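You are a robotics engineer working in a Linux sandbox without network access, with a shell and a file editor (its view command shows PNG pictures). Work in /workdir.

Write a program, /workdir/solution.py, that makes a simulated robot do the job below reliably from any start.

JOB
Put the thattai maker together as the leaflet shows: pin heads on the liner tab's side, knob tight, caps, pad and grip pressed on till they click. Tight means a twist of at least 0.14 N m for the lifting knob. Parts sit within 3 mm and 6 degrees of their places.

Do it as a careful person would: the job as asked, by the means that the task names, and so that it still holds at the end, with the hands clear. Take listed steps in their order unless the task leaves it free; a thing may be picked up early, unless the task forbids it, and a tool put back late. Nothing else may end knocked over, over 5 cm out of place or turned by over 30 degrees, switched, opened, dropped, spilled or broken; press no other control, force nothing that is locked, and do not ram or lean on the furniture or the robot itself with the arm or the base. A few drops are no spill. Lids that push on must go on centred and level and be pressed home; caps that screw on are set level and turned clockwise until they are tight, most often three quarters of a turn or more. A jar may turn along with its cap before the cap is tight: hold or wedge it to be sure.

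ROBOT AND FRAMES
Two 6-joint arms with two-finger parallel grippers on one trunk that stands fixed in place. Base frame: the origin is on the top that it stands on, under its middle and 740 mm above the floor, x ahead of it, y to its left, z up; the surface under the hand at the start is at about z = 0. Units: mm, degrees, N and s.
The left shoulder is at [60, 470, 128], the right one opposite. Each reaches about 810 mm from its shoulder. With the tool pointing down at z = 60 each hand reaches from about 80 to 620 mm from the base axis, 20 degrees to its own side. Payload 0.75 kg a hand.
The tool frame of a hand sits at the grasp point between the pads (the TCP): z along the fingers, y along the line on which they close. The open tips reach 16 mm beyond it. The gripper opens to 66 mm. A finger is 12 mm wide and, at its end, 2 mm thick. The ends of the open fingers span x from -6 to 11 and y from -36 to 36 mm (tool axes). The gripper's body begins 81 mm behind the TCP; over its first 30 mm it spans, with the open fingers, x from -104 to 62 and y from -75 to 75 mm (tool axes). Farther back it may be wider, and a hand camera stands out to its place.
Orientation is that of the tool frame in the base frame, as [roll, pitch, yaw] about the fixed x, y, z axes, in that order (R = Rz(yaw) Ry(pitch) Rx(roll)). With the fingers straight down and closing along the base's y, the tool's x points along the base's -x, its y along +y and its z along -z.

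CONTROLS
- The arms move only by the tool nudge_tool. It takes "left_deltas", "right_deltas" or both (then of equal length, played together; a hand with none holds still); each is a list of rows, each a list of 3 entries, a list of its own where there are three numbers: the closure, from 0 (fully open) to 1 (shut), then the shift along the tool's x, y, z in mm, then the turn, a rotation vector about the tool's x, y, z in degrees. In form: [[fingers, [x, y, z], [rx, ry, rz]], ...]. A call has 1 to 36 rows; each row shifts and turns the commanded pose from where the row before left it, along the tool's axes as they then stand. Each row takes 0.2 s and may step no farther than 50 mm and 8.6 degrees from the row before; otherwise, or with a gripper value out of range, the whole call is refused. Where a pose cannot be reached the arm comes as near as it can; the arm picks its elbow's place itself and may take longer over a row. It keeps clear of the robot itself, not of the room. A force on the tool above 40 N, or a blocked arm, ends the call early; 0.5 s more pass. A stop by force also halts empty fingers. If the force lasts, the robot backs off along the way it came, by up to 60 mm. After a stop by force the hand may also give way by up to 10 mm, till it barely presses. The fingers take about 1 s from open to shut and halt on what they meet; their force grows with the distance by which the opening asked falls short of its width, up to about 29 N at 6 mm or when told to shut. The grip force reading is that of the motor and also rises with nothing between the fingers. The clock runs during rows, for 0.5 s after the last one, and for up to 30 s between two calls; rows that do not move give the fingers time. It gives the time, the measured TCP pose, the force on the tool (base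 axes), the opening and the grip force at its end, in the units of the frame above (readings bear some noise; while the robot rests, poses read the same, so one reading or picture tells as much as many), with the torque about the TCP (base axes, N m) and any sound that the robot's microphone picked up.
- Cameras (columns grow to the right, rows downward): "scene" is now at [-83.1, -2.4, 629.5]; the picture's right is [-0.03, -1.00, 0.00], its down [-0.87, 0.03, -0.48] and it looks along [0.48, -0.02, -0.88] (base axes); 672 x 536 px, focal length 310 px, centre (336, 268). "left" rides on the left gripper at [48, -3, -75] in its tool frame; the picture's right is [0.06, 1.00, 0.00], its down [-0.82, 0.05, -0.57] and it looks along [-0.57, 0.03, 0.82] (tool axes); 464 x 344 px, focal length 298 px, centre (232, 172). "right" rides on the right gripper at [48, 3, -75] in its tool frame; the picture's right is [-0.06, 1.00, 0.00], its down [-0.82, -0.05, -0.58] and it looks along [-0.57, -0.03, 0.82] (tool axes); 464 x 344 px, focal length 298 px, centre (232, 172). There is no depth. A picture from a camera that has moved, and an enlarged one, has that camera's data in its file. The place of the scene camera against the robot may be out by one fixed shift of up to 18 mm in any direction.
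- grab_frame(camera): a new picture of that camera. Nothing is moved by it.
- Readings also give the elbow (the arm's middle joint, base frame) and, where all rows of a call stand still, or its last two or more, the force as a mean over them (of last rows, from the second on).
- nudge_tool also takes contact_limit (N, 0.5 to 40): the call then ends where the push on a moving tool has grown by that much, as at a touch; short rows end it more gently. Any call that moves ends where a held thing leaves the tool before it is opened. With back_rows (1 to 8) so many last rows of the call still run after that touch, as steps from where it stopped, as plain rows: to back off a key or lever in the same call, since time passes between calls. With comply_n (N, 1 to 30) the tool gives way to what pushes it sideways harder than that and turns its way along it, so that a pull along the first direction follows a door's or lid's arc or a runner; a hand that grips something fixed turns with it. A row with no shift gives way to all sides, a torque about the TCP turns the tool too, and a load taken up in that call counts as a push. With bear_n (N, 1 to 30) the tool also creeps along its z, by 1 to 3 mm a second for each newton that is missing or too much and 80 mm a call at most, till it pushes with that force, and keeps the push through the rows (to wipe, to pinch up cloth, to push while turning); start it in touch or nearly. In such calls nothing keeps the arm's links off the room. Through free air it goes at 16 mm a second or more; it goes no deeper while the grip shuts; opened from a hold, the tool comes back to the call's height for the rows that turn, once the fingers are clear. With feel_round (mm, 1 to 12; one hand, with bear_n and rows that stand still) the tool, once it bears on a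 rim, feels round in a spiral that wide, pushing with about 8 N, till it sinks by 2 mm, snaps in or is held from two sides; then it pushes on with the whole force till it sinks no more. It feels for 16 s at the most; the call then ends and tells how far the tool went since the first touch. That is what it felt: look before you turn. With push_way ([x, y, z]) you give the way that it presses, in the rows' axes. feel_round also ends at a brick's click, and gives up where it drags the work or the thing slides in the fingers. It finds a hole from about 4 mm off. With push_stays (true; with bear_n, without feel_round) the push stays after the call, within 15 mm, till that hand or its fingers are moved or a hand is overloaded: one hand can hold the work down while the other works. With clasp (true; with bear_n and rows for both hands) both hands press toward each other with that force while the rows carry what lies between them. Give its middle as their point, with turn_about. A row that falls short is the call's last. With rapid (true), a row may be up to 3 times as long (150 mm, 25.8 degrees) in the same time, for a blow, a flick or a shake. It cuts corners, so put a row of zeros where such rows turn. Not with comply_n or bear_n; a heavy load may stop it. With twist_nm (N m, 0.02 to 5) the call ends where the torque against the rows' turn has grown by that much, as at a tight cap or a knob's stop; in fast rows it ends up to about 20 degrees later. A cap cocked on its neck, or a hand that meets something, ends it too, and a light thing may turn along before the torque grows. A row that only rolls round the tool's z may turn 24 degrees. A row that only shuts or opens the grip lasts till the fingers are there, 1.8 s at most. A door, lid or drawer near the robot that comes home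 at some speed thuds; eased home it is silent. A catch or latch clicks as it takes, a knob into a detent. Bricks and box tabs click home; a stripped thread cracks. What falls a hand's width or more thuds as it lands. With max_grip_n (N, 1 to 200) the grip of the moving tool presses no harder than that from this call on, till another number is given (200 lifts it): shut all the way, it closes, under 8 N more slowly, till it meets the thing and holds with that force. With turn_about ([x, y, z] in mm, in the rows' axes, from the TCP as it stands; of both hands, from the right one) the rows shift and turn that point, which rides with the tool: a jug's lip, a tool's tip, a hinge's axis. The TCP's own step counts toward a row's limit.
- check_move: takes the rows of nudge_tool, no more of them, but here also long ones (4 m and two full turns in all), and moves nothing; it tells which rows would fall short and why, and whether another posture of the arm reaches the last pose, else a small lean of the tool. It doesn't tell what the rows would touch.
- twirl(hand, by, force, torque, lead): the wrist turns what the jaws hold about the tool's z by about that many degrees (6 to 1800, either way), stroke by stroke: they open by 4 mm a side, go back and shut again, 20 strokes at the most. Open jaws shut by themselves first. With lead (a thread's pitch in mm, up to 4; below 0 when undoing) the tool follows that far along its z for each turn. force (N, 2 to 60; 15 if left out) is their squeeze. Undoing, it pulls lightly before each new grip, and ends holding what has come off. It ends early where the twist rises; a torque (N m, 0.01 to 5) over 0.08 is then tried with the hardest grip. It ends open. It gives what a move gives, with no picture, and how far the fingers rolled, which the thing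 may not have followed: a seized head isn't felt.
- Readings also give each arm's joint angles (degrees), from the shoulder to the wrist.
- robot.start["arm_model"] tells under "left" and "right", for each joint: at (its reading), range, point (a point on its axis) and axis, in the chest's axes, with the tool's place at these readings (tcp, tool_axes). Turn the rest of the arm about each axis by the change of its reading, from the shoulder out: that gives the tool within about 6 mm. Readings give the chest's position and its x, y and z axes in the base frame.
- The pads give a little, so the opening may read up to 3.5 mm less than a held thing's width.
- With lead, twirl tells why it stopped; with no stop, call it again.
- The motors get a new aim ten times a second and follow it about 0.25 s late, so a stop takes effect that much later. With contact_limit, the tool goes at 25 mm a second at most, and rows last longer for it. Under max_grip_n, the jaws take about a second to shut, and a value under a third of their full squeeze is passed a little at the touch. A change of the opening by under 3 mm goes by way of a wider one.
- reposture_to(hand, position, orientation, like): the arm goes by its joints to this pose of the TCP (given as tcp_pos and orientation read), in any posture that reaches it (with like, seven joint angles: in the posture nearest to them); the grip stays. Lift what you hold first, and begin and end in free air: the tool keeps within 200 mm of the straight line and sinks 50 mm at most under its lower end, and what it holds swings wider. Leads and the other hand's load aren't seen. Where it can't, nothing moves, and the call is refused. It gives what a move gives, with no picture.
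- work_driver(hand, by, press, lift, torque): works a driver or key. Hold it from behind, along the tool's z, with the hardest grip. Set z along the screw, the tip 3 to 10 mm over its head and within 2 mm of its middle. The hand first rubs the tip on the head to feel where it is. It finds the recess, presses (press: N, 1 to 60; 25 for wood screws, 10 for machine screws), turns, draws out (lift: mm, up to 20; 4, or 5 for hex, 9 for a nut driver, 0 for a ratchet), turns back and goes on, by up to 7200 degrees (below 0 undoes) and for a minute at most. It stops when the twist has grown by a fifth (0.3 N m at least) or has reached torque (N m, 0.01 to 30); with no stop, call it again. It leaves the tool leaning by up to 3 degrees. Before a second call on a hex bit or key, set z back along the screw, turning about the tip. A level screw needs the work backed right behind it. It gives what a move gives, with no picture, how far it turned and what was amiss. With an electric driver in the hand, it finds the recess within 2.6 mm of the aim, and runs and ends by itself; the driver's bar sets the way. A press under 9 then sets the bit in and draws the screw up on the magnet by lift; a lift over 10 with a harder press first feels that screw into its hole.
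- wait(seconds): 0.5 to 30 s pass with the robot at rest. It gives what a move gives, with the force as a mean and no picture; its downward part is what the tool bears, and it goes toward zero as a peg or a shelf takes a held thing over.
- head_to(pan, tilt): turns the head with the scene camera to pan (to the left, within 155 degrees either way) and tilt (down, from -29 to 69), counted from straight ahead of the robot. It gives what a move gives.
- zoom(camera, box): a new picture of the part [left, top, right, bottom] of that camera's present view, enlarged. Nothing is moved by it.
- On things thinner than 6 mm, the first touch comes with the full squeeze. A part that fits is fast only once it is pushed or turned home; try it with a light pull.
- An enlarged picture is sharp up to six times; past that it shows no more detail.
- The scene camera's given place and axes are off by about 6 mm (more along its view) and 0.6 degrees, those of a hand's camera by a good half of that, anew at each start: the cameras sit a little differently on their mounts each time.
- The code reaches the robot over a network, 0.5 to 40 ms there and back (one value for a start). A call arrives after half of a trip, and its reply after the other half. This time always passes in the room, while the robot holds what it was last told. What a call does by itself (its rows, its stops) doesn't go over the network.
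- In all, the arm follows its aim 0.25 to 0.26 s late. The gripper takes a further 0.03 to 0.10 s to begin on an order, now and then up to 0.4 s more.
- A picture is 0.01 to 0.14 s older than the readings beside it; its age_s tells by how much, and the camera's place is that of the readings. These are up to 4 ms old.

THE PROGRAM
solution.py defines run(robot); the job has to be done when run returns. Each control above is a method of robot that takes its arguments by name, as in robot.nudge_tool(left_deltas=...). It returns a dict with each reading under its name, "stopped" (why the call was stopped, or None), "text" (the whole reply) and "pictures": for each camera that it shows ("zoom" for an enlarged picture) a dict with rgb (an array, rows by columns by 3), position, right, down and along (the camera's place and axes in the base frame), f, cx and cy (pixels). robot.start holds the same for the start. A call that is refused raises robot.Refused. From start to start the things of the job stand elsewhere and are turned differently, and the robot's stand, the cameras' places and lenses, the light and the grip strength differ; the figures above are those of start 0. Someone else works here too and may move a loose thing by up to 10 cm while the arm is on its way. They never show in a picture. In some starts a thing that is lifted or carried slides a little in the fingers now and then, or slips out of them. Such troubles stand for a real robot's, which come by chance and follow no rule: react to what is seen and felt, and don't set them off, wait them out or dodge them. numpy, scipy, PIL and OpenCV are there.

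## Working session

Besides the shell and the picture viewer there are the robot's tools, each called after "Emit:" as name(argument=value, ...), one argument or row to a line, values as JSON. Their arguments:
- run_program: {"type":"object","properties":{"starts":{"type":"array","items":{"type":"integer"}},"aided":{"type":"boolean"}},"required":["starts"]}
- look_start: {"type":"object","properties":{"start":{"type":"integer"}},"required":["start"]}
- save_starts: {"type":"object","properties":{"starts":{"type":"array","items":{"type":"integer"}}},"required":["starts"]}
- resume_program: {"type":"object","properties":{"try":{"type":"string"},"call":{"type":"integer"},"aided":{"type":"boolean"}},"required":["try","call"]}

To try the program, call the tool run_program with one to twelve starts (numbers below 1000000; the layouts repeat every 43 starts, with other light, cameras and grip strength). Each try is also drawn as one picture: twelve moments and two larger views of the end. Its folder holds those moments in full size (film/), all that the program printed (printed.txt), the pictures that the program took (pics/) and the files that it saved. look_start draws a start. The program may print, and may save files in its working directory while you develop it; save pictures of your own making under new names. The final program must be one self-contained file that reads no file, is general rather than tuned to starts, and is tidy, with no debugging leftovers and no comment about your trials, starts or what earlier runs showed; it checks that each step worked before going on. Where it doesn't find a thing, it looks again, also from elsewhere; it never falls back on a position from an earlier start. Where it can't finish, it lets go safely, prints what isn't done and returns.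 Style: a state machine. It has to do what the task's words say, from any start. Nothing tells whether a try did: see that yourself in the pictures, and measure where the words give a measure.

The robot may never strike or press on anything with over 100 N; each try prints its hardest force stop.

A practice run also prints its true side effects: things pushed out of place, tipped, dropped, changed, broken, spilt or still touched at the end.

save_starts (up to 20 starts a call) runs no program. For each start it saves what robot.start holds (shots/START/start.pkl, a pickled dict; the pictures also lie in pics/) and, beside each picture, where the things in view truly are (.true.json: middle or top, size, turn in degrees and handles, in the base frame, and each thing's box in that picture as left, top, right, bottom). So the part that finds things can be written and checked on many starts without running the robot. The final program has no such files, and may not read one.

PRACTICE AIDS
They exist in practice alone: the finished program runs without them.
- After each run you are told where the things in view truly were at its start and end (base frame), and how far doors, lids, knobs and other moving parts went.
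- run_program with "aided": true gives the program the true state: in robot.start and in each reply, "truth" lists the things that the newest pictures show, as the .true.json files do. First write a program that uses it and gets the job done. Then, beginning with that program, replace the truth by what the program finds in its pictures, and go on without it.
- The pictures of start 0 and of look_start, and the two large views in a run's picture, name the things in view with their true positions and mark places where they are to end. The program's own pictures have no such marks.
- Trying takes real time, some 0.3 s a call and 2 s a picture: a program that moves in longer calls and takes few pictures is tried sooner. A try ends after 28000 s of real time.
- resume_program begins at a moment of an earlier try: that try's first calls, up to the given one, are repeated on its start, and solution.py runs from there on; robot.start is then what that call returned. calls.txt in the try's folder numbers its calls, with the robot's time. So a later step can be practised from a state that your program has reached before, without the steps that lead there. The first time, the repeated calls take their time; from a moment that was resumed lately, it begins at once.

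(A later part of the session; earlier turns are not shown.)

```bash
cd /workdir && sed -n 398,445p solution.py; grep -n "TIGHT" solution.py; cmp solution.py runs/046_start405/solution.py && echo same; cat runs/046_start*/printed.txt | sort | uniq -c
```

```text
# Base, liner and plate: origin under the disc's middle, x to the liner tab, y to the low fork.
# Lever: origin in its eye, y along the bar. Turned parts: origin at the mouth or shoulder; they go on along -z.

BOARD_TOP = 12.0
LOW_HINGE, HIGH_HINGE, FORK_HALF = vec(0, 90.2, 31.1), vec(0, -92.2, 57.9), 20.8
BASE_TOP, LINER_THICK = 20.0, 2.0
KNOB_SEAT, PAD_SEAT, KNUCKLE = vec(-88.1, 0, 6.2), vec(0, -15, 14), vec(0, 90.2, 9)
PIN_SHAFT, ROD_START, ROD_END = 54.0, 116.5, 172.0
PITCH, THREAD_LENGTH = 1.0, 6.0


def base_solids():
    solids = [lathe([(8, 80), (18, 80)], sides=96), box((-10.6, 10.6), (-99.8, -84.5), (15, 46.3))]
    for hinge, radius, foot in ((LOW_HINGE, 10, 102.5), (HIGH_HINGE, 11.1, -103.5)):
        solids.append(box((-20.5, 20.5), (0.7 * foot, foot), (5, 15.7), 0.8))
        for side in (1, -1):
            inner, outer = side * 10.6, side * FORK_HALF
            solids.append(np.vstack([lathe([(inner, radius), (outer, radius)], 0, hinge),
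                                     box((inner, outer), hinge[1] + vec(-radius, radius), (15.7, 15.8))]))
            solids.append(lathe([(inner - side * 0.02, 4.25), (outer + side * 0.02, 4.25)], 0, hinge))
    for x, y in ((73, 17), (73, -17), (-53, 53), (-53, -53)):
        solids.append(lathe([(18, 3.6), (24.8, 3.6), (28, 1.4)], 2, (x, y, 0), 16))
    return solids


def bore(radius):
    """A token solid that gives a flat face the rim of a hole."""
    return lathe([(-0.02, radius), (1, radius)])


SHAPES = {
    "base": Shape(base_solids()),
    "liner": Shape([lathe([(LINER_THICK - 0.3, 70), (LINER_THICK, 70)], sides=96),
                    box((60, 100), (-12, 12), (LINER_THICK - 0.3, LINER_THICK + 0.1)), box((96, 100), (-12, 12), (0, 23.7), 0.6)]),
    "plate": Shape([lathe([(1.1, 70), (5.8, 70), (8.5, 49), (10.5, 7)], sides=96),
                    box((-101.1, -68), (-11.9, 11.9), (0.9, 6.2), 0.7), lathe([(0, 2.8), (9.1, 2.8)], 2, KNOB_SEAT, 16),
                    lathe([(-10.1, 9.2), (10.1, 9.2)], 0, KNUCKLE), lathe([(-10.12, 4.3), (10.12, 4.3)], 0, KNUCKLE),
                    box((-10.3, 10.3), (62, 85), (6.2, 12.2), 0.7),
                    box((-4.7, 4.7), (8.4, 61.8), (3, 20.2), 0.9), box((-4.7, 4.7), (-60.2, -36.2), (3, 20.2), 0.9),
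                    lathe([(-6, 11), (0, 11)], 2, PAD_SEAT), lathe([(0, 4), (7, 4), (8, 2.9)], 2, PAD_SEAT)]),
    "lever": Shape([lathe([(-10, 10), (10, 10)], 0), lathe([(-10.02, 4.3), (10.02, 4.3)], 0),
                    box((-7, 7), (6, ROD_START), (-7, 7), 0.6), lathe([(ROD_START, 4.9), (ROD_END - 2, 4.9), (ROD_END, 2.9)], 1)]),
    "pin": Shape([lathe([(0, 9), (15.2, 9), (16, 8.2)]), lathe([(0, 3.9), (3 - PIN_SHAFT, 3.9), (-PIN_SHAFT, 2)])]),
    "cap": Shape([lathe([(0, 9), (16.5, 9), (18, 7.5)]), bore(5.45)]),
    "knob": Shape([lathe([(0, 8), (12.2, 8)]), lathe([(12.2, 8), (16.2, 13.8), (26.3, 13.8), (28, 6)]), bore(3.3)]),
    "pad": Shape([lathe([(0, 11), (12.7, 11), (14, 10)]), bore(4.2)]),
    "grip": Shape([lathe([(0, 11), (69, 11), (72, 8)]), bore(6.5)]),
}
1802:    TIGHT = 0.27  # N m as read, of which the wrist's own friction takes up to 0.08
2121:            if len(twists) == 3 and not 0.1 < np.mean(twists) < self.TIGHT:
2123:        self.step.fast = np.mean(twists) >= self.TIGHT
same
     12 The thattai maker is put together.
      2 knob: the knob lies otherwise than it seemed
      1 lever: the lever is not home
      2 liner: the liner is not where it was
```

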